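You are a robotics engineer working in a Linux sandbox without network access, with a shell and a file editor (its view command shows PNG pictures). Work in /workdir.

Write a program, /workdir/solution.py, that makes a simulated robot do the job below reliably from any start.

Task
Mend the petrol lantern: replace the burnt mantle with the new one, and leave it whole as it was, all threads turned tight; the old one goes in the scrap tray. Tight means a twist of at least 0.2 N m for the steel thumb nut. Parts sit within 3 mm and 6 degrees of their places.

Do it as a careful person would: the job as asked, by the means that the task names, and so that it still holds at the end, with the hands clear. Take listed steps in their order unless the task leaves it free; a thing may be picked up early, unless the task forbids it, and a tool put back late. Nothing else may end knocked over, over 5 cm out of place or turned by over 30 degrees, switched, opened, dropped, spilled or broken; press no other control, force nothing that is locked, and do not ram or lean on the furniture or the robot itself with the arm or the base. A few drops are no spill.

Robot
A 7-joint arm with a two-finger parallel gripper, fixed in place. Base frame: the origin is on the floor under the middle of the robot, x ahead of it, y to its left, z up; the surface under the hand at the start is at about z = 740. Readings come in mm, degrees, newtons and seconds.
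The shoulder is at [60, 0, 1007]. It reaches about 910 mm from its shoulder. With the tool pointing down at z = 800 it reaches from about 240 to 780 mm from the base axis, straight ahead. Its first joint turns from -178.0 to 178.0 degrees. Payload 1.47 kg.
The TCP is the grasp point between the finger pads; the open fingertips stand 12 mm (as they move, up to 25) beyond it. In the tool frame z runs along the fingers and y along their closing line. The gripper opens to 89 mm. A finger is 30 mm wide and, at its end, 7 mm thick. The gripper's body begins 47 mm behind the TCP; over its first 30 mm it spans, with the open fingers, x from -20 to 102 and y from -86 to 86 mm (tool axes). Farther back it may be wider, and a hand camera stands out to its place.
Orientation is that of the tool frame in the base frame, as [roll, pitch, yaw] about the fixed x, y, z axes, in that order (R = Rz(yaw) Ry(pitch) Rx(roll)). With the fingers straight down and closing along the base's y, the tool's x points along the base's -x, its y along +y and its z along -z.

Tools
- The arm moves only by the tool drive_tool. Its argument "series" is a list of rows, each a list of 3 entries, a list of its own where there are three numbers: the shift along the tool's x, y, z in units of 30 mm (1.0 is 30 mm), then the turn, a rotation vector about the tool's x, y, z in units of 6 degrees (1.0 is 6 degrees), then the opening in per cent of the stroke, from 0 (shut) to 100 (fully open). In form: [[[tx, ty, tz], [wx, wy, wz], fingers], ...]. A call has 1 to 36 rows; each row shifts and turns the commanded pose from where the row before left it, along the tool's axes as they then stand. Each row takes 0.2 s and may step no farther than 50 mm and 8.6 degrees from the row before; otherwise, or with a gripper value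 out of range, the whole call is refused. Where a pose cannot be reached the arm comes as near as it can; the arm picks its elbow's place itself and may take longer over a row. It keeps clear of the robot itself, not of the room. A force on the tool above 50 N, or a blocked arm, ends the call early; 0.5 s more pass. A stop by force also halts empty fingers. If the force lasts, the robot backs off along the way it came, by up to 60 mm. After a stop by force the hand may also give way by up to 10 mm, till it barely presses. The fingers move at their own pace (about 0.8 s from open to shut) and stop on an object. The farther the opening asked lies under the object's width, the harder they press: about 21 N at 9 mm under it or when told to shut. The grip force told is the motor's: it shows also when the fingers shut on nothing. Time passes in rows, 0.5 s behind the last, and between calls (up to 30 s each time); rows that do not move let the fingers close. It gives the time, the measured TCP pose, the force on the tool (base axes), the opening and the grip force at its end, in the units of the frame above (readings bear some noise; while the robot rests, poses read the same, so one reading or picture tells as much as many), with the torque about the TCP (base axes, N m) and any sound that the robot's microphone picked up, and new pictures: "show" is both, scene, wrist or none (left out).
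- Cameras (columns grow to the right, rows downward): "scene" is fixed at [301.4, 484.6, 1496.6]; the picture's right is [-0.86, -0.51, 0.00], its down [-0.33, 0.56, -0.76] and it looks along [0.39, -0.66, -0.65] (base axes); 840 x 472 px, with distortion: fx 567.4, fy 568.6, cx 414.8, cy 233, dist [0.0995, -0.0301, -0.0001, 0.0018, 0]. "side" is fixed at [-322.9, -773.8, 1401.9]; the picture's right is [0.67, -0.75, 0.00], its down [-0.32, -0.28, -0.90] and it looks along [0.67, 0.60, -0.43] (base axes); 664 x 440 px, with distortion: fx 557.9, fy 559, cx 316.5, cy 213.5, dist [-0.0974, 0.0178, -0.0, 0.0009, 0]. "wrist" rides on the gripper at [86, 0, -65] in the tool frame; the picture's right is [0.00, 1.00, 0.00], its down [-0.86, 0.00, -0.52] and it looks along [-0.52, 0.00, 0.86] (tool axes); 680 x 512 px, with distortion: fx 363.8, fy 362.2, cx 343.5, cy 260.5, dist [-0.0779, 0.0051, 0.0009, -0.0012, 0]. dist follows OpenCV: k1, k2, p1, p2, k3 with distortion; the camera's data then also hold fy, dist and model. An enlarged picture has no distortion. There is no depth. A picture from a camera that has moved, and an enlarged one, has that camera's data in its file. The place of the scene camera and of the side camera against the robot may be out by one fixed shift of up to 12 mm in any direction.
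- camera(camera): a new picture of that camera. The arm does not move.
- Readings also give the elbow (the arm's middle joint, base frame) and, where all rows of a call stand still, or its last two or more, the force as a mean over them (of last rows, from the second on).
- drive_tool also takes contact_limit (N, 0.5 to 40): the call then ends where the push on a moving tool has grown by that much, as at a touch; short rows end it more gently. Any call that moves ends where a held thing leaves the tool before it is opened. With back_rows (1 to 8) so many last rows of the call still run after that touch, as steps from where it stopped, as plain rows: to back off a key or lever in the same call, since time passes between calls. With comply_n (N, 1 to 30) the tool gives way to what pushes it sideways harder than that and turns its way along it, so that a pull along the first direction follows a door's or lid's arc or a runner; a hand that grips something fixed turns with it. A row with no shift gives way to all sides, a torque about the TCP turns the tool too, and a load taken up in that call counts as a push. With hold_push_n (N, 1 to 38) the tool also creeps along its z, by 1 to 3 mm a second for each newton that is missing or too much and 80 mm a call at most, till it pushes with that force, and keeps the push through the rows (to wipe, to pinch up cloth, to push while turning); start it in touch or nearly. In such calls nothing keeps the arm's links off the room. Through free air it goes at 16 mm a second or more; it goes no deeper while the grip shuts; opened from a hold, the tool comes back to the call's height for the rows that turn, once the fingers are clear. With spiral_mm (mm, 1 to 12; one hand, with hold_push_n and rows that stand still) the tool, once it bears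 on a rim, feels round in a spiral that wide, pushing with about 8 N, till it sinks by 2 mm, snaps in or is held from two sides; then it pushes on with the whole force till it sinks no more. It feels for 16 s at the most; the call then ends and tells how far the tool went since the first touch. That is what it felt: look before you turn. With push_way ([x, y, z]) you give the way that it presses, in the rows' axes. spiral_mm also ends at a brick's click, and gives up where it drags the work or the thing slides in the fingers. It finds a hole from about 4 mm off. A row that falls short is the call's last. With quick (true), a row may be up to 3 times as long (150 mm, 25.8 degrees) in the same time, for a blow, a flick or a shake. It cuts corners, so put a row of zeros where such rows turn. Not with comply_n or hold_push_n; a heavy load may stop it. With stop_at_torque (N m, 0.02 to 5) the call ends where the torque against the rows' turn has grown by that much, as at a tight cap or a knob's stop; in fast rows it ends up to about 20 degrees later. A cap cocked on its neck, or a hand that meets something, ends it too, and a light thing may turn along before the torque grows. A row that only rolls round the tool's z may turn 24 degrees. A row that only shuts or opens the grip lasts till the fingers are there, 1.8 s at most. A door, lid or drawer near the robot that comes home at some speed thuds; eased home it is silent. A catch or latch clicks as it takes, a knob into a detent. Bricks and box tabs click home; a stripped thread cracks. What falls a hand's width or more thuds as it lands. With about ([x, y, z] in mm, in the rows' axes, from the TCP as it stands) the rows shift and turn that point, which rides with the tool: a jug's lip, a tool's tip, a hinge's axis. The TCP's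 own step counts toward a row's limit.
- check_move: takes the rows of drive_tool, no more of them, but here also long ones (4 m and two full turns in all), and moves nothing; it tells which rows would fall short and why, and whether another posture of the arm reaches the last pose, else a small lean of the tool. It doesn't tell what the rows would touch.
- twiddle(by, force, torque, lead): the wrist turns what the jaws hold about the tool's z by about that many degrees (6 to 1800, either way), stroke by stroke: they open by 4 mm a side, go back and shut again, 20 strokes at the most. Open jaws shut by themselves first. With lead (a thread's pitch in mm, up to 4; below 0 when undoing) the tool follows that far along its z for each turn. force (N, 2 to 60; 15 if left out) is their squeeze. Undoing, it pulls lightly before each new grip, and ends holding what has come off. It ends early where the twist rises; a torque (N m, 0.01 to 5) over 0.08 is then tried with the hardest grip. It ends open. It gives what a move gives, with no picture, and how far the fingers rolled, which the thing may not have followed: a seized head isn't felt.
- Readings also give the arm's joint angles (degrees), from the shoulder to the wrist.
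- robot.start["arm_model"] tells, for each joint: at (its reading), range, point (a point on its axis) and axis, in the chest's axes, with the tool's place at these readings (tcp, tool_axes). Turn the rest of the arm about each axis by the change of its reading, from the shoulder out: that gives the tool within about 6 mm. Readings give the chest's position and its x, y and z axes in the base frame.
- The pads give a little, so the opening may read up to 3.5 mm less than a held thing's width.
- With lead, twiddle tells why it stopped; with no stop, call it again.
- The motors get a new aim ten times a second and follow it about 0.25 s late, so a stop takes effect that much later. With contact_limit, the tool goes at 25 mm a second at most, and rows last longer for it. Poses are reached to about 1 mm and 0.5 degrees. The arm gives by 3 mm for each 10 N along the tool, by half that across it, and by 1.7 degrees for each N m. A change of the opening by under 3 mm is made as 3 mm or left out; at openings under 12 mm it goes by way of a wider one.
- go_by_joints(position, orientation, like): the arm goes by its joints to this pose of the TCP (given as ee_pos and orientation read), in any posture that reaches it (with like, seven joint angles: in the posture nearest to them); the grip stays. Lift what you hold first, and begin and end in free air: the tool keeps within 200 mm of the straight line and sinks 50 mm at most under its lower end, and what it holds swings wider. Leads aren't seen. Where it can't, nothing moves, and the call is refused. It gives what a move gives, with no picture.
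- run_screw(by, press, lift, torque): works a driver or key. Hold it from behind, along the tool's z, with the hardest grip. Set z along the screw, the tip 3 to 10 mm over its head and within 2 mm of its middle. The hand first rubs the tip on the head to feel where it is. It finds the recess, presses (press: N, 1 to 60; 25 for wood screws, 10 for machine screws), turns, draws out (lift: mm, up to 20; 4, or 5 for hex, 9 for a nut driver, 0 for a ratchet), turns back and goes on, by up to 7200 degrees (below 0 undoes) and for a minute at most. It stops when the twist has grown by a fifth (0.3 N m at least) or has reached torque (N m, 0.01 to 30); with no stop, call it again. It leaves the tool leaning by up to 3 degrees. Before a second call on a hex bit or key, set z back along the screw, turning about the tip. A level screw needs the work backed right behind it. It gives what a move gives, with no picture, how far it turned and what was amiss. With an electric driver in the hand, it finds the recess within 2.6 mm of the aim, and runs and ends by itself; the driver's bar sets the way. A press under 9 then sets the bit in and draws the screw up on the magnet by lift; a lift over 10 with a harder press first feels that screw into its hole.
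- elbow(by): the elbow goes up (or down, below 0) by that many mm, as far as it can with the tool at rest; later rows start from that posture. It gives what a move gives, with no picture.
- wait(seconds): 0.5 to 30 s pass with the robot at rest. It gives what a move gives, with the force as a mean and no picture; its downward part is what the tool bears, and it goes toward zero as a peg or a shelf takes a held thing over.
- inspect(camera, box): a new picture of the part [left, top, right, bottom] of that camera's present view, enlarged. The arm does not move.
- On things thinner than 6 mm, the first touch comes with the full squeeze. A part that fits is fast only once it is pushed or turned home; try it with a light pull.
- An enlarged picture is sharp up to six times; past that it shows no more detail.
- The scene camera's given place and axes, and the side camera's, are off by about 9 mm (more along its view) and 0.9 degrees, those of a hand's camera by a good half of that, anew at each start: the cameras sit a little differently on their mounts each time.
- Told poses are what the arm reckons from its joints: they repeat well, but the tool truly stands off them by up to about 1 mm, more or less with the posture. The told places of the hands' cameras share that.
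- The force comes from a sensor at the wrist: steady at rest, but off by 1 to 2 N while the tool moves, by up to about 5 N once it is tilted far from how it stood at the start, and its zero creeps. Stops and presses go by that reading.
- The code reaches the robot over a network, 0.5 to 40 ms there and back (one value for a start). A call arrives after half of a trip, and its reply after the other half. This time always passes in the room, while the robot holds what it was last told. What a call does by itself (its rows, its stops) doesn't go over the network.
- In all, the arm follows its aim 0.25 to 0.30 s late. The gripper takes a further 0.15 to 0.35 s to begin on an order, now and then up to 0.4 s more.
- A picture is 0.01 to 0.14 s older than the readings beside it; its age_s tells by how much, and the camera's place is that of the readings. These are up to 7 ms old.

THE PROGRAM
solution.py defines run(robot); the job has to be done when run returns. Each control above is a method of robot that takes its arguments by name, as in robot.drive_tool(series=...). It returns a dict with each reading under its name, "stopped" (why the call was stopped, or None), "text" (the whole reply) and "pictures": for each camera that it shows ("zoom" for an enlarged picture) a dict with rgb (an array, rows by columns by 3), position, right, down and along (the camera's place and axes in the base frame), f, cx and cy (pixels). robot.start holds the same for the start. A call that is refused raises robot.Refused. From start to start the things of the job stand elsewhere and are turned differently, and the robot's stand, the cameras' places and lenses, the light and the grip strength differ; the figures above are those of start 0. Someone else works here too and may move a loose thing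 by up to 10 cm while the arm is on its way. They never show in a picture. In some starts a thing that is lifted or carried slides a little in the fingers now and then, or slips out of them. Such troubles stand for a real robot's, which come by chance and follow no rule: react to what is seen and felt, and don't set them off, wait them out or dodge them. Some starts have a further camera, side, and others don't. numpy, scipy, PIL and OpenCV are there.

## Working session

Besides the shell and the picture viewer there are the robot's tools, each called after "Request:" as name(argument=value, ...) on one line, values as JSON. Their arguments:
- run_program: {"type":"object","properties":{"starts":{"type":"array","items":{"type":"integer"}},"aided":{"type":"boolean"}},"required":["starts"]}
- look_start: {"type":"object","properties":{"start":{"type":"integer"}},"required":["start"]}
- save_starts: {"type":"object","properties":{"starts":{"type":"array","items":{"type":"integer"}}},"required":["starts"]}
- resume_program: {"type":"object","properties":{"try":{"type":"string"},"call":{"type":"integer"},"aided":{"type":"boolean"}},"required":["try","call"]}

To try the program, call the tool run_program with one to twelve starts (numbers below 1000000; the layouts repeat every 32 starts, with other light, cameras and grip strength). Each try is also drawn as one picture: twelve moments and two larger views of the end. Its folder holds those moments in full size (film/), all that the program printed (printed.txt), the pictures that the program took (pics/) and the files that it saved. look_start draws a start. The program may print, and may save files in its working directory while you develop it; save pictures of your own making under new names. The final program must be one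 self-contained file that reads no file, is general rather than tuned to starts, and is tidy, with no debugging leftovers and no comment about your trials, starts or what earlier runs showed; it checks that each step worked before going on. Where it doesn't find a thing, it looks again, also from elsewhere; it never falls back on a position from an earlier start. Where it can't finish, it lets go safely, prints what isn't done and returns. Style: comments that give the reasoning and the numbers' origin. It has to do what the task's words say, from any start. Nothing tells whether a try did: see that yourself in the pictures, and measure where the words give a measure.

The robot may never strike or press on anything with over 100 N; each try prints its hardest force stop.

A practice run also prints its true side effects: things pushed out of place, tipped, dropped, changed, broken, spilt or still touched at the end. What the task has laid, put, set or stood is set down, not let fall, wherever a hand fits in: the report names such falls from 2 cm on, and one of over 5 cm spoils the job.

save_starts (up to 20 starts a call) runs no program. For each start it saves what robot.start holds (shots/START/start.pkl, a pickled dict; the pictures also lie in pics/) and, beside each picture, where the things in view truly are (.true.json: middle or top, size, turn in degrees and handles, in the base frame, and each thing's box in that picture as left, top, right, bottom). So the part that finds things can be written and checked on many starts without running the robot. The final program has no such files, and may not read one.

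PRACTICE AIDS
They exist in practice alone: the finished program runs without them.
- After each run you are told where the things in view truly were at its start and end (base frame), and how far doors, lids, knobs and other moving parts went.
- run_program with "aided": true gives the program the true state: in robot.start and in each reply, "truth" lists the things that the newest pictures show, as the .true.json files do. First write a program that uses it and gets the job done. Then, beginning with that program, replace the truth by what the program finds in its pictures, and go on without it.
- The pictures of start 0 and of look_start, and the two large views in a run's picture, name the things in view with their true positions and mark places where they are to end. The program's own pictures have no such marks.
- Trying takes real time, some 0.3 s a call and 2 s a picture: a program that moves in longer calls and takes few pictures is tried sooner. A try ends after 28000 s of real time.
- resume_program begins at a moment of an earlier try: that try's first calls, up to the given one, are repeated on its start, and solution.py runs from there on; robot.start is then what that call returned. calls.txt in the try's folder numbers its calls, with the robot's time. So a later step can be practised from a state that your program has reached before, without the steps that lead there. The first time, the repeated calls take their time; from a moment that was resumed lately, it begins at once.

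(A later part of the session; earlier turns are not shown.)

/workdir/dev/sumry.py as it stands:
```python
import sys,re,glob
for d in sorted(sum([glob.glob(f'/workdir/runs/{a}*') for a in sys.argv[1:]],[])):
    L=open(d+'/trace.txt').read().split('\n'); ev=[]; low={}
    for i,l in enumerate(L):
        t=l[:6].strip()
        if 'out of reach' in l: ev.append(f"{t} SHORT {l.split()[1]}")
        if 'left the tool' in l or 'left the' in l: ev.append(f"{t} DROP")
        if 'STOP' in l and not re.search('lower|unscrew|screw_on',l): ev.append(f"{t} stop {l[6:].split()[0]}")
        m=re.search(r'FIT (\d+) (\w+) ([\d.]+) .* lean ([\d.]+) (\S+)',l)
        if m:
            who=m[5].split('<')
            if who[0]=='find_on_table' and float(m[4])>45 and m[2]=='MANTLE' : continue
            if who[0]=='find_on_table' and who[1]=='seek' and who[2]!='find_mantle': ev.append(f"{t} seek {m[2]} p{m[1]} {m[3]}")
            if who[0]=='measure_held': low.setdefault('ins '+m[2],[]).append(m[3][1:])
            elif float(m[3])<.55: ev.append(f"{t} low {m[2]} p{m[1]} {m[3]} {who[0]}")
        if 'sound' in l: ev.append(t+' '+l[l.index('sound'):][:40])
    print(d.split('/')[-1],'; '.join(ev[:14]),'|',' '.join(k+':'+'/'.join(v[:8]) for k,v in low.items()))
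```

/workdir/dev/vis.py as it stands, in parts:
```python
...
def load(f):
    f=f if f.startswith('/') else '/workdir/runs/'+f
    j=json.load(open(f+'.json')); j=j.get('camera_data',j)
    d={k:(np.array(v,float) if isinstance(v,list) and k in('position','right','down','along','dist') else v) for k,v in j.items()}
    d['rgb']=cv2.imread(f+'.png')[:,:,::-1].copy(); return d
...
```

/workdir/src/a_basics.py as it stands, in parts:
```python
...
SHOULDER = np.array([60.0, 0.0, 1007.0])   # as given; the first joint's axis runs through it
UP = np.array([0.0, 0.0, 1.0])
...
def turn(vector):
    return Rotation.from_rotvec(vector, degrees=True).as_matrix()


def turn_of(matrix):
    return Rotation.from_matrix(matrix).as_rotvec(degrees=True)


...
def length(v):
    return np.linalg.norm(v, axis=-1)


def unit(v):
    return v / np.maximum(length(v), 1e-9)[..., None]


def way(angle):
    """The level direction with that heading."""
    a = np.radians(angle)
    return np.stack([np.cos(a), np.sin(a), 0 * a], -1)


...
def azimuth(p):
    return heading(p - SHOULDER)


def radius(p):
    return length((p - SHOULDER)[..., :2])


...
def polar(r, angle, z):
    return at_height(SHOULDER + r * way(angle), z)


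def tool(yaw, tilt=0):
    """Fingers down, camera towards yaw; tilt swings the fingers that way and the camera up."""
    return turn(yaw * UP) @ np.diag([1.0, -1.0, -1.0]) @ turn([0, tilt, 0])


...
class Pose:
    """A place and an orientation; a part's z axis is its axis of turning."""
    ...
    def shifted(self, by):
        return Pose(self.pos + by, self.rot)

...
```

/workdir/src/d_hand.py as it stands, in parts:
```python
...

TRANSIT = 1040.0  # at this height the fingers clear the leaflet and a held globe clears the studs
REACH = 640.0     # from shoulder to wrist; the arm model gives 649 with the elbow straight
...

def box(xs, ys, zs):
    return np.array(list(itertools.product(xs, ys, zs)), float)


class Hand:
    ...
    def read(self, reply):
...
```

```bash
cd /workdir; grep -h "out of reach" runs/019_start{2,37,8,43,13,14,18,25,30,24}/trace.txt | sed 's/F .*out of reach, approached as far as the arm can//' | cut -c1-200; python3 dev/sumry.py 019 | cut -c1-420; grep -h CHOOSE runs/019_start{22,14,18,24}/trace.txt | grep mantle | cut -c1-150
```

```text
  39.2 move<travel 27  403.3 -536.4 1064.6 / 179.7 -4.4 70.7 ': 'row 5 (row 5: the arm is stretched; short by 10.0 mm and 7.0 degrees)'} 
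  21.1 move<travel 24  370.4 -574.7 1082.9 / -179.8 -14.8 -142.2 ': 'row 13 (row 13: the arm is stretched; short by 2.0 mm and 5.0 degrees)'} 
 295.5 move<travel 10  468.0 -408.8 1040.5 / 179.6 -0.3 35.4 ': 'row 9 (row 9: joint 1 at its end (1 is at the shoulder); short by 8.0 mm and 0.0 degrees)'}  | hood (469, -409, 1012) y-55 t0
 308.5 move<rise 6  464.2 -413.5 1025.2 / 179.8 0.1 35.6 ': 'row 5 (row 5: joint 1 at its end (1 is at the shoulder); short by 15.0 mm and 0.0 degrees)'} 
 462.1 move<travel 10  466.3 -408.0 1040.9 / 179.8 0.1 34.2 ': 'row 9 (row 9: joint 1 at its end (1 is at the shoulder); short by 7.0 mm and 1.0 degrees)'} 
 475.0 move<rise 6  463.7 -415.1 1015.8 / -179.7 0.2 35.6 ': 'row 5 (row 5: joint 1 at its end (1 is at the shoulder); short by 25.0 mm and 0.0 degrees)'}  | hood (464, -415, 988) y-54 t0
  38.1 move<travel 26  335.5 -575.4 1066.5 / -180.0 -2.4 74.7 ': 'row 3 (row 3: the arm is stretched; short by 9.0 mm and 7.0 degrees)'} 
  38.8 move<travel 25  388.9 -548.3 1068.4 / 179.9 -2.0 82.4 ': 'row 2 (row 2: the arm is stretched; short by 5.0 mm and 3.0 degrees)'} 
  22.3 move<travel 20  392.6 -563.3 1073.3 / -179.9 -10.6 -138.7 ': 'row 13 (row 13: the arm is stretched; short by 2.0 mm and 3.0 degrees)'} 
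019_start1 41.3 SHORT move<travel; 421.8 SHORT move<take_from_table; 423.0 SHORT move<settle; 423.8 SHORT move<settle; 424.5 SHORT move<settle | 
019_start13 38.1 SHORT move<travel | ins MANTLE:.78/.82 ins GLOBE:.51/.56 ins HOOD:.72/.78 ins NUT:.84/.83/.87/.85
019_start14 38.8 SHORT move<travel; 38.8 low MANTLE p11 0.19 find_on_table; 380.5 low MANTLE p38 0.28 find_on_table; 385.3 low MANTLE p39 0.35 find_on_table; 417.0 low MANTLE p41 0.48 find_on_table; 421.8 low MANTLE p42 0.34 find_on_table; 464.0 seek MANTLE p45 0.61; 472.6 low MANTLE p46 0.36 find_on_table; 476.3 low MANTLE p47 0.26 find_on_table; 512.6 low MANTLE p49 0.44 find_on_table; 517.4 low MANTLE p50 0.39 fin
019_start18 248.6 low NUT p33 0.28 centre_on; 258.2 low LANTERN p34 0.28 sight_lantern; 269.5 low LANTERN p37 0.47 sight_lantern; 405.6 low MANTLE p43 0.35 find_on_table; 410.4 low MANTLE p44 0.28 find_on_table; 414.5 low MANTLE p45 0.38 measure_grasp; 439.8 low MANTLE p46 0.53 find_on_table; 447.6 seek MANTLE p47 0.45; 447.6 low MANTLE p47 0.45 find_on_table; 459.4 low MANTLE p49 0.32 find_on_table; 491.6 low MANTLE
019_start2 39.2 SHORT move<travel | ins MANTLE:.65/.64/.69/.69/.69/.64/.69/.70 ins GLOBE:.64/.72 ins HOOD:.20/.38/.35/.52/.43/.50/.45/.61 ins NUT:.82/.55/.83/.84
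019_start22 44.2 low MANTLE p11 0.39 find_on_table; 388.8 low MANTLE p38 0.48 find_on_table; 392.5 low MANTLE p39 0.39 find_on_table; 402.2 SHORT move<travel; 403.4 SHORT move<travel; 412.0 SHORT move<settle; 417.7 SHORT move<settle; 418.4 SHORT move<settle; 424.2 SHORT move<settle; 425.6 SHORT move<rise; 431.0 SHORT move<travel; 436.5 SHORT move<travel; 442.4 SHORT move<settle; 449.1 SHORT move<settle | 
019_start24 22.3 SHORT move<travel; 42.9 low MANTLE p11 0.52 find_on_table; 289.5 DROP; 289.5 stop move<rise; 296.6 seek NUT p36 0.23; 296.6 low NUT p36 0.23 find_on_table; 298.8 seek NUT p37 0.39; 298.8 low NUT p37 0.39 find_on_table; 300.9 seek NUT p38 0.39; 300.9 low NUT p38 0.39 find_on_table; 303.0 seek NUT p39 0.29; 303.0 low NUT p39 0.29 find_on_table; 305.2 seek NUT p40 0.29; 305.2 low NUT p40 0.29 find_on_ta
019_start25  | ins MANTLE:.78/.77/.73/.81 ins GLOBE:.53/.55 ins HOOD:.84/.83 ins NUT:.84/.85/.91/.89/.57/.86
019_start30 699.1 low LANTERN p66 0.49 sight_lantern; 705.2 low LANTERN p67 0.49 sight_lantern; 711.4 low LANTERN p68 0.52 sight_lantern | ins MANTLE:.78/.85 ins GLOBE:.33/.70 ins HOOD:.70/.71 ins NUT:.82/.79/.80/.81/.79/.77/.82/.82
019_start37 14.5 low LANTERN p6 0.49 find_lantern; 428.9 low GLOBE p42 0.12 find_on_table; 433.0 seek GLOBE p43 0.78 | ins MANTLE:.72/.75 ins GLOBE:.49/.68 ins HOOD:.73/.68 ins NUT:.86/.84/.70/.80
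019_start43 295.5 SHORT move<travel; 308.5 SHORT move<rise; 462.1 SHORT move<travel; 475.0 SHORT move<rise | ins MANTLE:.64/.81/.80/.79/.64/.74 ins GLOBE:.52/.67 ins HOOD:.73/.76 ins NUT:.84/.82/.88/.88
019_start8 21.1 SHORT move<travel | ins MANTLE:.76/.72/.73/.74/.75/.74/.72/.70 ins GLOBE:.63/.70 ins HOOD:.70/.70 ins NUT:.83/.70/.81/.81/.60/.86
 363.0 CHOOSE burnt mantle 2.5 of it dislike 0.0 [ 458.15 -405.82  788.5 ] rel -121 tilt 0 scrap_burnt_mantle
 379.4 CHOOSE new mantle 1.0 of it dislike 0.0 [  11.61 -530.32  769.76] rel 19 tilt 60 take_from_table<put_on
 397.1 CHOOSE new mantle 1.0 of it dislike 1.0 [  -9.76 -531.89  778.36] rel -19 tilt 30 park<put_on
 424.2 CHOOSE new mantle 1.0 of it dislike 1.0 [  -5.77 -533.22  778.36] rel -5 tilt 30 park<let_go
 355.4 CHOOSE burnt mantle 3.0 of it dislike 0.0 [ 597.51 -402.02  787.8 ] rel 77 tilt 0 scrap_burnt_mantle
 371.6 CHOOSE new mantle 22.9 of it dislike 9.2 [ 433.65 -763.36  770.89] rel 25 tilt 48 take_from_table<put_on
 391.0 CHOOSE new mantle 32.7 of it dislike 20.1 [ 333.68 -247.55  770.7 ] rel 83 tilt 48 park<put_on
 406.9 CHOOSE new mantle 7.1 of it dislike 0.0 [ 350.27 -235.14  769.75] rel -100 tilt 60 take_from_table<put_on
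 428.1 CHOOSE new mantle 2.5 of it dislike 1.5 [ 384.52 -267.76  778.74] rel 121 tilt 30 park<put_on
 449.6 CHOOSE new mantle 0.1 of it dislike 0.1 [ 382.18 -284.78  784.  ] rel -19 tilt 0 take_from_table<put_on
 464.0 CHOOSE new mantle 6.4 of it dislike 6.0 [ 437.76 -278.19  771.53] rel -128 tilt 0 take_from_table<put_on
 481.5 CHOOSE new mantle 3.0 of it dislike 3.0 [ 381.23 -280.29  772.49] rel 136 tilt 0 park<put_on
 501.2 CHOOSE new mantle 1.6 of it dislike 0.0 [ 380.78 -270.56  769.75] rel -45 tilt 60 take_from_table<put_on
 523.7 CHOOSE new mantle 1.6 of it dislike 1.3 [ 385.99 -268.55  779.01] rel 115 tilt 30 park<put_on
 543.2 CHOOSE new mantle 0.1 of it dislike 0.1 [ 381.44 -284.14  784.  ] rel -19 tilt 0 take_from_table<put_on
 380.5 CHOOSE burnt mantle 5.0 of it dislike 0.0 [557.85 185.39 788.  ] rel 116 tilt 0 scrap_burnt_mantle
 396.4 CHOOSE new mantle 9.8 of it dislike 9.5 [ 552.79 -219.5   771.52] rel 23 tilt 0 take_from_table<put_on
 416.4 CHOOSE new mantle 1.5 of it dislike 1.5 [ 549.61 -315.62  771.8 ] rel 112 tilt 0 park<put_on
 432.3 CHOOSE new mantle 0.3 of it dislike 0.0 [ 541.82 -326.47  769.75] rel 101 tilt 60 take_from_table<put_on
 447.6 CHOOSE new mantle 6.0 of it dislike 6.0 [ 545.07 -318.7   771.54] rel -67 tilt 0 take_from_table<put_on
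 465.4 CHOOSE new mantle 0.9 of it dislike 0.9 [ 546.32 -316.51  771.54] rel -87 tilt 0 park<put_on
 479.9 CHOOSE new mantle 0.8 of it dislike 0.0 [ 541.4  -326.48  769.75] rel 95 tilt 60 take_from_table<put_on
 499.3 CHOOSE new mantle 0.3 of it dislike 0.3 [ 513.35 -366.58  779.21] rel 79 tilt 30 park<put_on
 515.7 CHOOSE new mantle 0.0 of it dislike 0.0 [ 500.6 -377.1  784. ] rel 5 tilt 0 take_from_table<put_on
 384.4 CHOOSE burnt mantle 1.7 of it dislike 0.0 [ 496.92 -365.29  788.  ] rel 85 tilt 0 scrap_burnt_mantle
 401.9 CHOOSE new mantle 6.0 of it dislike 6.0 [  74.54 -589.98  771.51] rel -53 tilt 0 take_from_table<put_on
 421.0 CHOOSE new mantle 2.2 of it dislike 2.2 [ 126.42 -422.21  771.5 ] rel -120 tilt 0 park<put_on
 436.3 CHOOSE new mantle 0.2 of it dislike 0.0 [ 115.39 -419.4   769.75] rel 61 tilt 60 take_from_table<put_on
 456.3 CHOOSE new mantle 1.0 of it dislike 0.9 [ 116.81 -434.07  779.06] rel -59 tilt 30 park<put_on
 474.9 CHOOSE new mantle 0.0 of it dislike 0.0 [ 130.51 -424.37  784.  ] rel -3 tilt 0 take_from_table<put_on
```

```bash
cd /workdir; python3 - <<'E'
import re
p='src/d_hand.py'; s=open(p).read()
a=s.index('TRANSIT = 1040.0'); b=s.index('def box(')
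s=s[:a]+'''# A move by the joints may sink 50 under this height; the fingers still clear the leaflet then,
# and a held globe the studs.
TRANSIT = 1080.0
# From the arm model: the links between shoulder, elbow and wrist, the angles by which they
# differ from the axes of joints 3 and 5, and the TCP's place from the wrist.
UPPER_ARM, FOREARM, UPPER_CRANK, FORE_CRANK = 297.7, 351.2, 10.2, 12.7
WRIST_ALONG, WRIST_ASIDE = 247, 76
REACH = UPPER_ARM + FOREARM - 9  # the elbow stays a little bent


def angle_between(a, b, axis):
    return np.degrees(np.arctan2((np.cross(a, b) * axis).sum(-1), (a * b).sum(-1)))


def posture(pos, rot):
    """The wrist's place and the joint angles of the plain posture: elbow up, joint 3 at zero."""
    z = rot[..., 2]
    hinge = way(azimuth(pos) + 90)  # the axis of joint 6, which depends on the wrist's place in turn
    for _ in range(5):
        hinge = unit(hinge - (hinge * z).sum(-1)[..., None] * z)
        wrist = pos - WRIST_ALONG * z - WRIST_ASIDE * np.cross(z, hinge)
        cos = (length(wrist - SHOULDER) ** 2 - UPPER_ARM ** 2 - FOREARM ** 2) / (2 * UPPER_ARM * FOREARM)
        bend = np.arccos(np.clip(cos, -1, 1))
        upper = (np.arctan2(radius(wrist), wrist[..., 2] - SHOULDER[2])
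                 - np.arctan2(FOREARM * np.sin(bend), UPPER_ARM + FOREARM * np.cos(bend)))
        slope = (upper + bend + np.radians(FORE_CRANK))[..., None]
        forearm, left = np.sin(slope) * way(azimuth(wrist)) + np.cos(slope) * UP, way(azimuth(wrist) + 90)
        hinge = np.cross(forearm, z)
        hinge = unit(hinge * np.where((hinge * left).sum(-1) < 0, -1, 1)[..., None] + 1e-3 * left)
    joints = [azimuth(wrist), np.degrees(upper) - UPPER_CRANK, 0 * bend,
              np.degrees(bend) + UPPER_CRANK + FORE_CRANK, angle_between(left, hinge, forearm),
              angle_between(forearm, z, hinge), angle_between(np.cross(z, hinge), rot[..., 0], z)]
    return wrist, np.stack(joints, -1)


def overhead(pos, rot):
    """The place at transit height over pos, drawn in as far as the reach demands."""
    high = pos + np.maximum(TRANSIT - pos[..., 2:], 0) * UP
    wrist = posture(high, rot)[0]
    allowed = np.sqrt(np.maximum((REACH - 5) ** 2 - (wrist[..., 2] - SHOULDER[2]) ** 2, 0))
    return high - np.maximum(radius(wrist) - allowed, 0)[..., None] * way(azimuth(wrist))


'''+s[b:]
open(p,'w').write(s)
E
cat > dev/t12.py <<'E'
import pickle,numpy as np
exec(open('/workdir/src/a_basics.py').read()); exec(open('/workdir/src/d_hand.py').read())
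np.set_printoptions(suppress=True,precision=1,linewidth=200)
m=pickle.load(open('/workdir/shots/0/start.pkl','rb'))['arm_model']
def fk(q):
    T=Pose([0,0,0])
    for a,p,ax,qq in zip(m['at'],m['point'],m['axis'],q):
        R=turn((qq-a)*unit(np.array(ax))); p=np.array(p); T=T@Pose(p-R@p,R)
    return (T@Pose(m['tcp'],np.array(m['tool_axes']).T)).shifted([0,0,1007])
for r,z,yaw,t in [(500,1080,0,0),(500,1080,120,0),(540,770,19,60),(540,1080,19,60),(540,778,-19,-30),(540,1080,-19,-30),(850,771,25,48),(850,1080,25,48),(370,770,-100,60),(370,1080,-100,60),(370,1080,83,48),(400,1080,121,-30),(400,780,121,-30),(780,780,0,48),(780,780,10,32),(540,770,0,60),(540,770,5,60),(540,850,5,60),(540,950,5,60)]:
    rot=tool(-40+yaw,t); pos=polar(r,-40,z)
    if z>1000: pos=overhead(pos,rot)
    w,q=posture(pos,rot); T=fk(q)
    print((r,z,yaw,t),q,'span %.0f'%length(w-SHOULDER),'err %.1f %.1f'%(length(T.pos-pos),length(turn_of(T.rot.T@rot))))
E
python3 dev/t12.py
```

```text
(500, 1080, 0, 0) [-40.    4.2   0.   93.3  -0.   82.5   0. ] span 531 err 0.7 0.0
(500, 1080, 120, 0) [ -40.     4.2    0.    93.3   -0.    82.5 -120. ] span 531 err 0.7 0.0
(540, 770, 19, 60) [-54.9  45.9   0.  136.2 -33.2 -61.8  -1.3] span 360 err 0.3 0.0
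(540, 1080, 19, 60) [-39.4 -14.1   0.  131.7  76.9  16.3 -85.8] span 380 err 17.1 0.1
(540, 778, -19, -30) [-43.4  51.3   0.   71.4   7.7  86.4  13.1] span 592 err 0.7 0.0
(540, 1080, -19, -30) [-44.1  36.3   0.   46.7   9.1 125.8  18.3] span 635 err 0.7 0.0
(850, 771, 25, 48) [-42.2  79.5   0.   39.   51.2  25.8 -67.2] span 643 err 2.8 0.0
(850, 1080, 25, 48) [-44.2  49.3   0.   45.9  30.8  45.  -43.3] span 636 err 0.7 0.0
(370, 770, -100, 60) [-14.2  31.3   0.  123.1 -46.2  76.6 158.8] span 418 err 0.5 0.0
(370, 1080, -100, 60) [-10.4  -0.4   0.  111.9 -44.9 109.2 130.6] span 464 err 0.4 0.0
(370, 1080, 83, 48) [ -68.   -15.7    0.   123.7   43.9   92.7 -117.3] span 416 err 0.6 0.0
(400, 1080, 121, -30) [-24.6 -24.5   0.  128.2 -30.7  70.4 -96.6] span 396 err 0.6 0.0
(400, 780, 121, -30) [-32.3   7.    0.  147.3 -66.6  30.  -53. ] span 307 err 1.5 0.1
(780, 780, 0, 48) [-40.   58.4   0.   84.4   0.  -10.9  -0. ] span 558 err 0.6 0.0
(780, 780, 10, 32) [-40.2  58.3   0.   72.1  16.9  18.7 -24.7] span 590 err 0.7 0.0
(540, 770, 0, 60) [-40.   45.2   0.  140.5  -0.  -65.6  -0. ] span 339 err 0.3 0.0
(540, 770, 5, 60) [-44.1  45.2   0.  140.2  -8.7 -65.3  -0.9] span 341 err 0.3 0.0
(540, 850, 5, 60) [-44.6  27.7   0.  147.2 -10.2 -55.    1. ] span 307 err 0.3 0.0
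(540, 950, 5, 60) [-46.2   6.5   0.  150.2 -16.1 -37.3   7.3] span 292 err 0.4 0.0
```

```bash
cd /workdir; cat dev/ov.py; grep -n "FIT" runs/019_start18/trace.txt | awk '$2+0>395 || $3+0>395' | grep -i "FIT 4[3-9]\|FIT 5[0-3]" | cut -c1-140; grep -o "new mantle ([^|]*" runs/019_start18/trace.txt | uniq | head -30 | tr '\n' ';'
```

```text
# overlay of logged fits: python3 dev/ov.py RUN cols n1 n2 ... (n or n:raw)
exec(open('/workdir/dev/vis.py').read())
def files(run):
    fs=sorted(glob.glob(f'/workdir/runs/{run}/pics/*.png'),key=lambda f:int(os.path.basename(f).split('_')[0]))
    return [f[:-4] for f in fs if not os.path.basename(f).startswith('000') and ('wrist' in f or 'zoom' in f)]
def getlog(run): return pickle.load(open(f'/workdir/runs/{run}/log.pkl','rb'))
def getpic(run,n,log=None):
    log=log or getlog(run); e=next(e for e in log if e[0]=='pic' and e[1]==n)
    p=Picture(load(files(run)[n-1]),Pose(*e[3])@Pose(*e[4]),e[6]); p.tool=Pose(*e[3]); p.width=e[5]; p.who=e[2]; return p
if __name__=='__main__' and len(sys.argv)>2:
    run=sys.argv[1]; log=getlog(run); ims=[]
    for a in sys.argv[3:]:
        n=int(a.split(':')[0]); p=getpic(run,n,log); items=[]
        fits=[e for e in log if e[0]=='fit' and e[1]==n]
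        if ':' in a and a.split(':')[1]!='raw': fits=[fits[int(k)] for k in a.split(':')[1].split(',')]
        if a.endswith('raw'): fits=[]
        for e in fits:
            p.camera=Pose(*e[6]); p.covered=np.unpackbits(e[8])[:p.covered.size].reshape(p.covered.shape)
            items.append((Shape(*e[7]),Pose(*e[5])))
        im=draw(p,items); cv2.putText(im,f'{n} '+' '.join(f'{e[2][:3]} {e[4]:.2f}' for e in fits),(5,22),0,.7,(0,255,255),2); ims.append(im)
    c=int(sys.argv[2]); sheet(ims,c,min(960,1800//c))
307: 405.6 FIT 43 MANTLE 0.35 [ 562.23 -219.02  739.99] yaw 0.0 lean 0.0 find_on_table<take_from_table<put_on
308: 405.6 FIT 43 MANTLE 0.86 [ 578.88 -223.58  753.08] yaw 166.5 lean 90.0 find_on_table<take_from_table<put_on
312: 410.4 FIT 44 MANTLE 0.28 [ 563.68 -218.    740.  ] yaw 0.0 lean 0.0 find_on_table<take_from_table<put_on
313: 410.4 FIT 44 MANTLE 0.84 [ 578.94 -222.94  753.  ] yaw 166.5 lean 90.0 find_on_table<take_from_table<put_on
318: 414.5 FIT 45 MANTLE 0.38 [ 578.42 -220.55  753.  ] yaw 166.5 lean 90.0 measure_grasp<take_from_table<put_on
334: 439.8 FIT 46 MANTLE 0.53 [ 546.98 -323.06  740.  ] yaw 0.0 lean 0.0 find_on_table<take_from_table<put_on
335: 439.8 FIT 46 MANTLE 0.92 [ 553.14 -289.62  753.01] yaw -100.1 lean 90.0 find_on_table<take_from_table<put_on
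340: 447.6 FIT 47 MANTLE 0.45 [ 546.49 -324.71  740.  ] yaw 0.0 lean 0.0 find_on_table<seek<take_from_table
341: 447.6 FIT 47 MANTLE 0.80 [ 549.71 -292.1   753.04] yaw -99.9 lean 90.0 find_on_table<seek<take_from_table
347: 454.5 FIT 48 MANTLE 0.57 [ 546.65 -324.84  739.99] yaw 0.0 lean 0.0 find_on_table<take_from_table<put_on
348: 454.5 FIT 48 MANTLE 0.85 [ 552.19 -288.66  753.  ] yaw -99.4 lean 90.0 find_on_table<take_from_table<put_on
352: 459.4 FIT 49 MANTLE 0.32 [ 546.33 -317.96  740.  ] yaw 0.0 lean 0.0 find_on_table<take_from_table<put_on
353: 459.4 FIT 49 MANTLE 0.90 [ 552.5  -288.6   752.81] yaw -99.4 lean 90.0 find_on_table<take_from_table<put_on
358: 463.5 FIT 50 MANTLE 0.88 [ 552.75 -288.3   752.76] yaw -99.4 lean 90.0 measure_grasp<take_from_table<put_on
374: 491.6 FIT 51 MANTLE 0.39 [ 546.02 -317.39  740.01] yaw 0.0 lean 0.0 find_on_table<take_from_table<put_on
375: 491.6 FIT 51 MANTLE 0.83 [ 560.16 -292.64  753.03] yaw -119.9 lean 90.0 find_on_table<take_from_table<put_on
378: 495.1 FIT 52 MANTLE 0.42 [ 545.11 -316.2   740.  ] yaw 0.0 lean 0.0 find_on_table<take_from_table<put_on
379: 495.1 FIT 52 MANTLE 0.84 [ 559.17 -292.19  753.01] yaw -119.6 lean 90.0 find_on_table<take_from_table<put_on
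382: 497.5 FIT 53 MANTLE 0.84 [ 559.7  -292.36  753.01] yaw -119.6 lean 90.0 measure_grasp<take_from_table<put_on
new mantle (556, -218, 753) y75 t90 ;new mantle (557, -216, 753) y90 t90;new mantle (557, -217, 803) y90 t90;new mantle (558, -216, 1021) y90 t90;new mantle (551, -311, 1022) y171 t91;new mantle (550, -312, 804) y171 t92;new mantle (550, -311, 768) y171 t92;new mantle (550, -311, 753) y171 t92;new mantle (549, -310, 753) y169 t90;new mantle (549, -310, 753) y170 t90;new mantle (548, -310, 803) y170 t90;new mantle (548, -310, 1021) y170 t90;new mantle (549, -312, 1022) y150 t90;new mantle (548, -311, 803) y151 t91;new mantle (549, -312, 767) y151 t91;new mantle (549, -312, 753) y151 t91;new mantle (548, -311, 753) y150 t90;new mantle (549, -312, 753) y150 t90;new mantle (537, -334, 796) y150 t90;new mantle (537, -336, 1024) y151 t90;new mantle (511, -368, 1022) y88 t0;new mantle (511, -369, 809) y88 t0;new mantle (500, -377, 776) y88 t0;new mantle (500, -377, 763) y88 t0;new mantle (500, -377, 814) y88 t0;new mantle (501, -377, 1020) y88 t0;new mantle (508, -4, 1019) y140 t0;new mantle (508, -4, 925) y140 t0;new mantle (509, -4, 926) y140 t0;new mantle (509, -4, 908) y140 t0;
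```

```bash
cd /workdir; awk '$1+0>=421 && $1+0<=465' runs/019_start14/trace.txt | cut -c1-210
```

```text
 421.8 move<take_from_table 12 [4] 350.1 -233.7 769.6 / 179.9 -60.0 -138.9 F 1.3 -0.6 -0.1 M -0.19 w 45.5 q7 91   
 421.8 PIC 42
 421.8 FIT 42 MANTLE 0.34 [ 342.71 -244.15  740.  ] yaw 0.0 lean 0.0 find_on_table<take_from_table<put_on
 421.8 FIT 42 MANTLE 0.88 [ 320.5  -259.64  752.95] yaw 41.0 lean 90.0 find_on_table<take_from_table<put_on
 423.3 move<settle 3  350.2 -234.3 770.4 / -180.0 -60.0 -138.9 F 1.1 -0.6 -0.2 M -0.17 w 45.5 q7 90   
 424.4 move<settle 3  350.1 -234.3 770.2 / -180.0 -60.0 -138.8 F 1.3 -0.6 -0.3 M -0.18 w 45.5 q7 90   
 426.3 grip<close_on 1  350.1 -234.3 770.2 / -180.0 -60.0 -138.8 F 1.4 -0.4 -0.3 M -0.18 w 26.0 q7 90    | new mantle (337, -245, 753) y131 t90
 426.3 PIC 43
 426.3 FIT 43 MANTLE 0.77 [ 320.68 -259.5   752.95] yaw 41.0 lean 90.0 measure_grasp<take_from_table<put_on
 428.1 shift<take_from_table 6  367.9 -217.4 813.4 / -180.0 -60.0 -138.8 F 1.2 -0.4 -0.1 M -0.16 w 26.0 q7 90    | new mantle (356, -228, 796) y131 t90
 428.1 CHOOSE new mantle 2.5 of it dislike 1.5 [ 384.52 -267.76  778.74] rel 121 tilt 30 park<put_on
 430.2 move<rise 7  368.4 -217.4 1040.9 / -180.0 -60.1 -138.8 F 1.1 -0.2 -0.2 M -0.13 w 26.0 q7 75    | new mantle (356, -228, 1024) y131 t90
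 437.9 move<travel 36  385.1 -253.0 1040.7 / -179.7 23.3 64.1 F 0.3 -0.6 0.0 M -0.05 w 26.0 q7 -91    | new mantle (378, -267, 1022) y-101 t7
 439.2 move<travel 4  386.1 -255.3 1040.0 / -179.9 30.1 81.0 F 0.2 -0.8 -0.4 M -0.06 w 26.0 q7 -104    | new mantle (383, -273, 1024) y-84 t0
 441.2 move<travel 7  386.3 -254.1 826.7 / -179.7 30.0 81.3 F 0.0 -0.7 -0.3 M -0.04 w 26.0 q7 -64    | new mantle (384, -272, 810) y-84 t0
 443.5 move<set_down 9 [4] 384.6 -267.1 793.5 / -179.7 30.0 81.3 F 0.1 -0.8 -0.2 M -0.04 w 26.0 q7 -55    | new mantle (382, -285, 777) y-84 t0
 447.0 shift<lower 18 [3] 384.6 -267.7 779.4 / -179.7 30.0 81.3 F -0.3 -0.4 -0.1 M -0.03 w 26.0 q7 -51 STOP 15: limited; the commanded pose now lies on t   | new mantle (382, -285, 763) y-84 t0
 448.1 grip<release 1  383.5 -267.4 779.5 / -179.7 30.0 81.3 F 0.1 -0.6 -0.2 M -0.04 w 46.0 q7 -51   
 449.6 move<set_down 5  384.8 -254.2 827.2 / -179.7 30.0 81.3 F 0.5 -1.0 -0.2 M -0.07 w 46.0 q7 -64   
 449.6 CHOOSE new mantle 0.1 of it dislike 0.1 [ 382.18 -284.78  784.  ] rel -19 tilt 0 take_from_table<put_on
 451.6 move<rise 7  383.5 -254.7 1040.6 / -179.7 30.0 81.3 F 0.5 -0.8 -0.5 M -0.08 w 46.0 q7 -104   
 452.3 grip<take_from_table 1  383.6 -254.7 1040.2 / -179.7 30.0 81.3 F 0.2 -0.7 -0.5 M -0.06 w 46.0 q7 -104   
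 457.5 move<travel 23  381.4 -284.3 1040.4 / -179.9 0.2 -60.0 F -0.1 -0.7 0.1 M -0.01 w 46.0 q7 12   
 459.4 move<travel 7  381.8 -284.4 833.2 / -179.9 0.2 -60.0 F -0.2 -0.4 -0.1 M -0.02 w 46.0 q7 22    | new mantle (436, -273, 754) y-74 t95 | new mantle (438, -272, 754) y-76 t89
 459.4 PIC 44
 460.4 move<take_from_table 2  381.9 -284.5 833.5 / -179.9 0.2 -60.0 F 0.1 -0.6 0.2 M -0.01 w 46.0 q7 22    | new mantle (442, -278, 753) y-75 t90
 462.3 move<rise 7  381.9 -284.5 1040.7 / -179.9 0.2 -59.9 F 0.0 -0.3 -0.1 M -0.01 w 46.0 q7 12   
 464.0 move<travel 6  382.2 -284.8 1044.8 / -179.9 -16.4 -41.5 F 0.0 -0.4 -0.1 M -0.01 w 46.0 q7 -13   
 464.0 PIC 45
 464.0 FIT 45 MANTLE 0.61 [ 444.18 -388.6   740.01] yaw 0.0 lean 0.0 find_on_table<seek<take_from_table
 464.0 FIT 45 MANTLE 0.81 [ 463.81 -271.1   753.03] yaw -164.8 lean 90.0 find_on_table<seek<take_from_table
 464.0 CHOOSE new mantle 6.4 of it dislike 6.0 [ 437.76 -278.19  771.53] rel -128 tilt 0 take_from_table<put_on
```

```bash
cd /workdir; grep -n "insert\|lower" runs/019_start2/trace.txt | grep -v "FIT\|settle<" | cut -c1-200 | head -50
```

```text
129: 149.4 shift<lower 18 [3] 256.8 -514.0 775.4 / -179.6 -0.2 72.1 F 0.3 -0.2 0.0 M 0.0 w 24.1 q7 -140 STOP 16: limited; the commanded pose now lies on t   | nut (256, -514, 749) y26 t1
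222: 274.1 shift<lower 18 [3] 405.0 -348.1 775.5 / -179.9 0.3 99.0 F -0.2 -0.3 0.2 M 0.0 w 24.8 q7 -136 STOP 15: limited; the commanded pose now lies on t   | nut (404, -348, 749) y65 t0
240: 303.8 shift<lower 18 [3] 531.7 -222.9 791.6 / -179.8 -0.1 -3.8 F 0.1 -0.4 0.2 M 0.02 w 41.6 q7 -16 STOP 15: limited; the commanded pose now lies on t   | hood (531, -223, 764) y-93 t0
261: 337.7 shift<lower 18 [3] 309.7 -386.0 816.4 / -179.8 0.0 -178.9 F -0.3 -0.5 0.1 M 0.01 w 56.7 q7 120 STOP 14: limited; the commanded pose now lies on t   | globe (309, -386, 781) y147 t0
282: 373.4 shift<lower 18 [3] 637.6 -369.9 786.0 / -179.9 -0.3 31.4 F -0.1 -0.3 0.5 M 0.01 w 25.5 q7 -59 STOP 17: limited; the commanded pose now lies on t   | burnt mantle (637, -370, 767) y-5 t0
309: 400.9 move<insert 5 [4] 429.4 -493.3 928.2 / -179.7 -7.7 -59.4 F -0.2 -0.4 -0.1 M 0.03 w 25.5 q7 6    | new mantle (430, -495, 908) y-66 t0
310: 403.4 shift<lower 28 [6] 429.5 -493.6 922.0 / -179.7 -7.7 -59.4 F -0.5 0.1 0.3 M 0.03 w 25.5 q7 6 STOP 10: limited; the commanded pose now lies on t   | new mantle (430, -495, 902) y-66 t0
311: 404.8 move<insert 4  429.7 -493.4 947.1 / -179.7 -7.7 -59.4 F -0.1 -0.3 0.0 M 0.01 w 25.5 q7 6    | new mantle (430, -495, 927) y-66 t0
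316: 406.9 move<insert 5 [4] 429.5 -493.1 928.2 / -179.9 -8.2 -58.9 F -0.3 -0.4 -0.1 M 0.02 w 25.5 q7 5    | new mantle (430, -495, 908) y-65 t0
317: 409.5 shift<lower 28 [6] 429.3 -492.9 921.4 / -179.9 -8.1 -58.9 F -0.2 -0.5 -0.1 M 0.03 w 25.5 q7 5 STOP 10: limited; the commanded pose now lies on t   | new mantle (430, -495, 901) y-65 t0
318: 410.9 move<insert 4  429.8 -493.8 947.0 / 179.9 -7.7 -58.9 F -0.1 -0.2 -0.3 M 0.02 w 25.5 q7 5    | new mantle (430, -496, 927) y-65 t0
324: 414.2 move<insert 5 [4] 429.8 -493.1 928.6 / -179.6 -7.9 -59.4 F -0.1 -0.4 -0.1 M 0.02 w 25.5 q7 5    | new mantle (430, -495, 908) y-66 t0
325: 416.8 shift<lower 28 [6] 429.5 -492.6 921.5 / -179.7 -7.8 -59.4 F -0.1 -0.4 -0.3 M 0.01 w 25.5 q7 5 STOP 10: limited; the commanded pose now lies on t   | new mantle (430, -495, 901) y-66 t0
326: 418.2 move<insert 4  431.1 -493.1 946.5 / -179.6 -7.9 -59.4 F -0.2 -0.4 -0.2 M 0.02 w 25.5 q7 5    | new mantle (431, -495, 926) y-66 t0
332: 421.5 move<insert 5 [4] 429.8 -492.3 929.0 / -179.9 -7.7 -59.1 F -0.1 -0.5 0.0 M 0.03 w 25.5 q7 5    | new mantle (430, -494, 909) y-65 t0
333: 427.4 shift<lower 28 [6] 429.5 -492.5 902.3 / 180.0 -7.9 -59.2 F -0.8 -1.9 0.4 M 0.03 w 25.5 q7 5 STOP 27: limited; the commanded pose now lies on t   | new mantle (430, -494, 882) y-65 t0
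359: 459.2 move<insert 14 [4] 430.1 -494.3 933.5 / 179.8 -0.1 -59.0 F 0.0 -0.2 -0.7 M 0.01 w 56.7 q7 4    | globe (429, -494, 897) y-92 t0
360: 463.0 shift<lower 16 [6] 430.4 -494.5 921.8 / 179.8 -0.2 -59.0 F -0.1 -0.2 0.2 M 0.01 w 56.7 q7 4 STOP 16: limited; the commanded pose now lies on t   | globe (430, -495, 886) y-92 t0
386: 492.3 move<insert 7 [4] 423.7 -493.3 1002.6 / 179.5 -10.7 -5.8 F 0.0 -0.2 -1.1 M 0.01 w 41.6 q7 -54    | hood (428, -494, 973) y-90 t10
387: 494.4 shift<lower 24 [6] 423.8 -493.8 999.1 / 179.0 -10.8 -5.8 F -0.5 0.3 0.6 M -0.01 w 41.6 q7 -54 STOP 8: limited; the commanded pose now lies on th   | hood (428, -495, 970) y-90 t10
388: 496.0 move<insert 5  423.0 -493.3 1029.7 / 179.5 -10.6 -5.9 F -0.1 -0.3 -1.0 M 0.01 w 41.6 q7 -53    | hood (427, -494, 1000) y-90 t9
394: 500.3 move<insert 7 [4] 429.4 -493.0 1004.0 / 179.4 1.1 -5.9 F -0.2 -0.4 -0.9 M 0.01 w 41.6 q7 -47    | hood (428, -493, 974) y-90 t2
395: 502.7 shift<lower 24 [6] 429.2 -493.4 999.6 / 179.4 1.0 -5.9 F 0.1 -0.6 0.5 M -0.01 w 41.6 q7 -47 STOP 10: limited; the commanded pose now lies on t   | hood (428, -493, 970) y-90 t2
396: 504.3 move<insert 5  429.4 -492.3 1029.9 / 179.4 1.0 -6.4 F 0.0 -0.6 -1.1 M 0.0 w 41.6 q7 -47    | hood (428, -493, 1000) y-91 t2
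402: 508.4 move<insert 7 [4] 430.6 -493.2 1004.5 / 179.2 1.0 -7.2 F -0.4 -0.4 -0.8 M 0.0 w 41.6 q7 -46    | hood (429, -494, 975) y-91 t2
403: 510.8 shift<lower 24 [6] 430.6 -493.7 999.4 / 179.5 0.8 -7.2 F 0.0 -0.8 0.5 M -0.01 w 41.6 q7 -46 STOP 9: limited; the commanded pose now lies on th   | hood (429, -494, 970) y-91 t2
404: 512.4 move<insert 5  430.3 -493.7 1029.9 / 178.9 1.2 -6.7 F -0.1 -0.4 -1.0 M -0.01 w 41.6 q7 -46    | hood (429, -494, 1000) y-91 t3
410: 516.4 move<insert 7 [4] 427.3 -492.3 1004.1 / 178.7 -2.9 -8.4 F 0.2 -0.5 -0.9 M 0.01 w 41.6 q7 -46    | hood (428, -493, 974) y-93 t1
411: 521.4 shift<lower 24 [6] 426.8 -492.9 982.9 / 178.8 -2.9 -8.5 F 0.8 -1.1 0.4 M -0.03 w 41.6 q7 -46 STOP 22: limited; the commanded pose now lies on t   | hood (428, -494, 953) y-93 t3
437: 546.3 move<insert 4 [4] 426.6 -546.1 984.9 / 179.9 -0.1 -59.1 F -0.1 -0.5 -0.3 M 0.0 w 24.8 q7 0    | nut (426, -547, 959) y39 t0
438: 549.9 shift<lower 16 [6] 426.1 -546.7 973.2 / 179.9 -0.2 -59.2 F 0.2 -0.9 0.6 M -0.09 w 24.5 q7 0 STOP 16: limited; the commanded pose now lies on t   | lantern (429, -495, 843) y-94 t0 | nut (42
592: 723.6 move<insert 4 [4] 432.8 -440.8 985.3 / 180.0 0.3 -59.0 F -0.1 -0.4 -0.1 M 0.0 w 24.5 q7 6    | nut (432, -441, 959) y-78 t0
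593: 727.0 shift<lower 16 [6] 432.9 -441.2 973.5 / 180.0 0.2 -59.0 F -0.2 -0.4 0.7 M -0.02 w 24.5 q7 6 STOP 14: limited; the commanded pose now lies on t   | nut (432, -442, 947) y-77 t0
```

```bash
cd /workdir; awk '$1+0>=470 && $1+0<=500' runs/019_start2/trace.txt | grep "FIT\|close_on" | cut -c1-180; python3 dev/ov.py 019_start2 2 53:raw 53:0 53:1 52
```

```text
 472.1 FIT 49 HOOD 0.88 [ 531.72 -222.81  739.59] yaw 86.4 lean 0.0 find_on_table<take_from_table<put_on
 477.4 FIT 50 HOOD 0.81 [ 531.75 -222.83  739.79] yaw 86.4 lean 0.0 find_on_table<take_from_table<put_on
 481.0 grip<close_on 1  531.9 -222.3 791.9 / 179.7 -0.4 -3.4 F -0.1 -0.3 0.3 M 0.0 w 41.6 q7 -18   
 481.0 FIT 51 HOOD 0.72 [ 531.99 -222.13  739.76] yaw 86.5 lean 0.0 measure_grasp<take_from_table<put_on
 488.0 FIT 52 HOOD 0.20 [ 430.14 -493.98  975.83] yaw 86.0 lean 0.1 measure_held<insert<put_on
 488.0 FIT 52 HOOD 0.38 [ 426.72 -493.69  974.49] yaw 88.0 lean 10.3 measure_held<insert<put_on
 488.0 FIT 52 LANTERN 0.63 [ 429.62 -494.03  739.87] yaw 86.2 lean 0.0 sight_lantern<insert<put_on
 496.0 FIT 53 HOOD 0.35 [ 429.17 -493.94  976.46] yaw 86.1 lean 0.1 measure_held<insert<put_on
 496.0 FIT 53 HOOD 0.52 [ 434.1  -494.42  976.71] yaw 87.2 lean 11.6 measure_held<insert<put_on
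 496.0 FIT 53 LANTERN 0.61 [ 429.48 -493.12  740.02] yaw 86.9 lean 0.0 sight_lantern<insert<put_on
```

```bash
cd /workdir; python3 dev/ov.py 019_start2 2 52:0 52:1 51 52:raw;  awk '$1+0>=481 && $1+0<=492' runs/019_start2/trace.txt | grep -v FIT | cut -c1-180
```

```text
 481.0 grip<close_on 1  531.9 -222.3 791.9 / 179.7 -0.4 -3.4 F -0.1 -0.3 0.3 M 0.0 w 41.6 q7 -18   
 481.0 PIC 51
 482.9 shift<take_from_table 6  532.3 -222.4 841.5 / -180.0 0.0 -3.4 F 0.0 -0.4 -1.1 M 0.0 w 41.6 q7 -19    | hood (532, -223, 814) y-93 t0
 484.7 move<rise 6  532.5 -222.5 1039.9 / -180.0 0.0 -3.5 F 0.0 -0.3 -0.9 M 0.0 w 41.6 q7 -21    | hood (532, -223, 1010) y-88 t1
 487.0 move<travel 9  428.6 -494.2 1039.2 / 179.8 -0.4 -3.9 F -0.1 -0.4 -1.1 M 0.01 w 41.6 q7 -51    | hood (428, -494, 1009) y-88 t1
 488.0 move<travel 2  430.0 -494.2 1028.0 / 179.8 -0.4 -3.9 F 0.0 -0.4 -1.2 M 0.01 w 41.6 q7 -50    | hood (429, -494, 998) y-88 t1
 488.0 PIC 52
 490.3 move<settle 4  423.6 -493.2 1029.3 / 179.5 -10.8 -5.8 F -0.2 -0.3 -1.1 M 0.02 w 41.6 q7 -54    | hood (428, -494, 1000) y-90 t10
```

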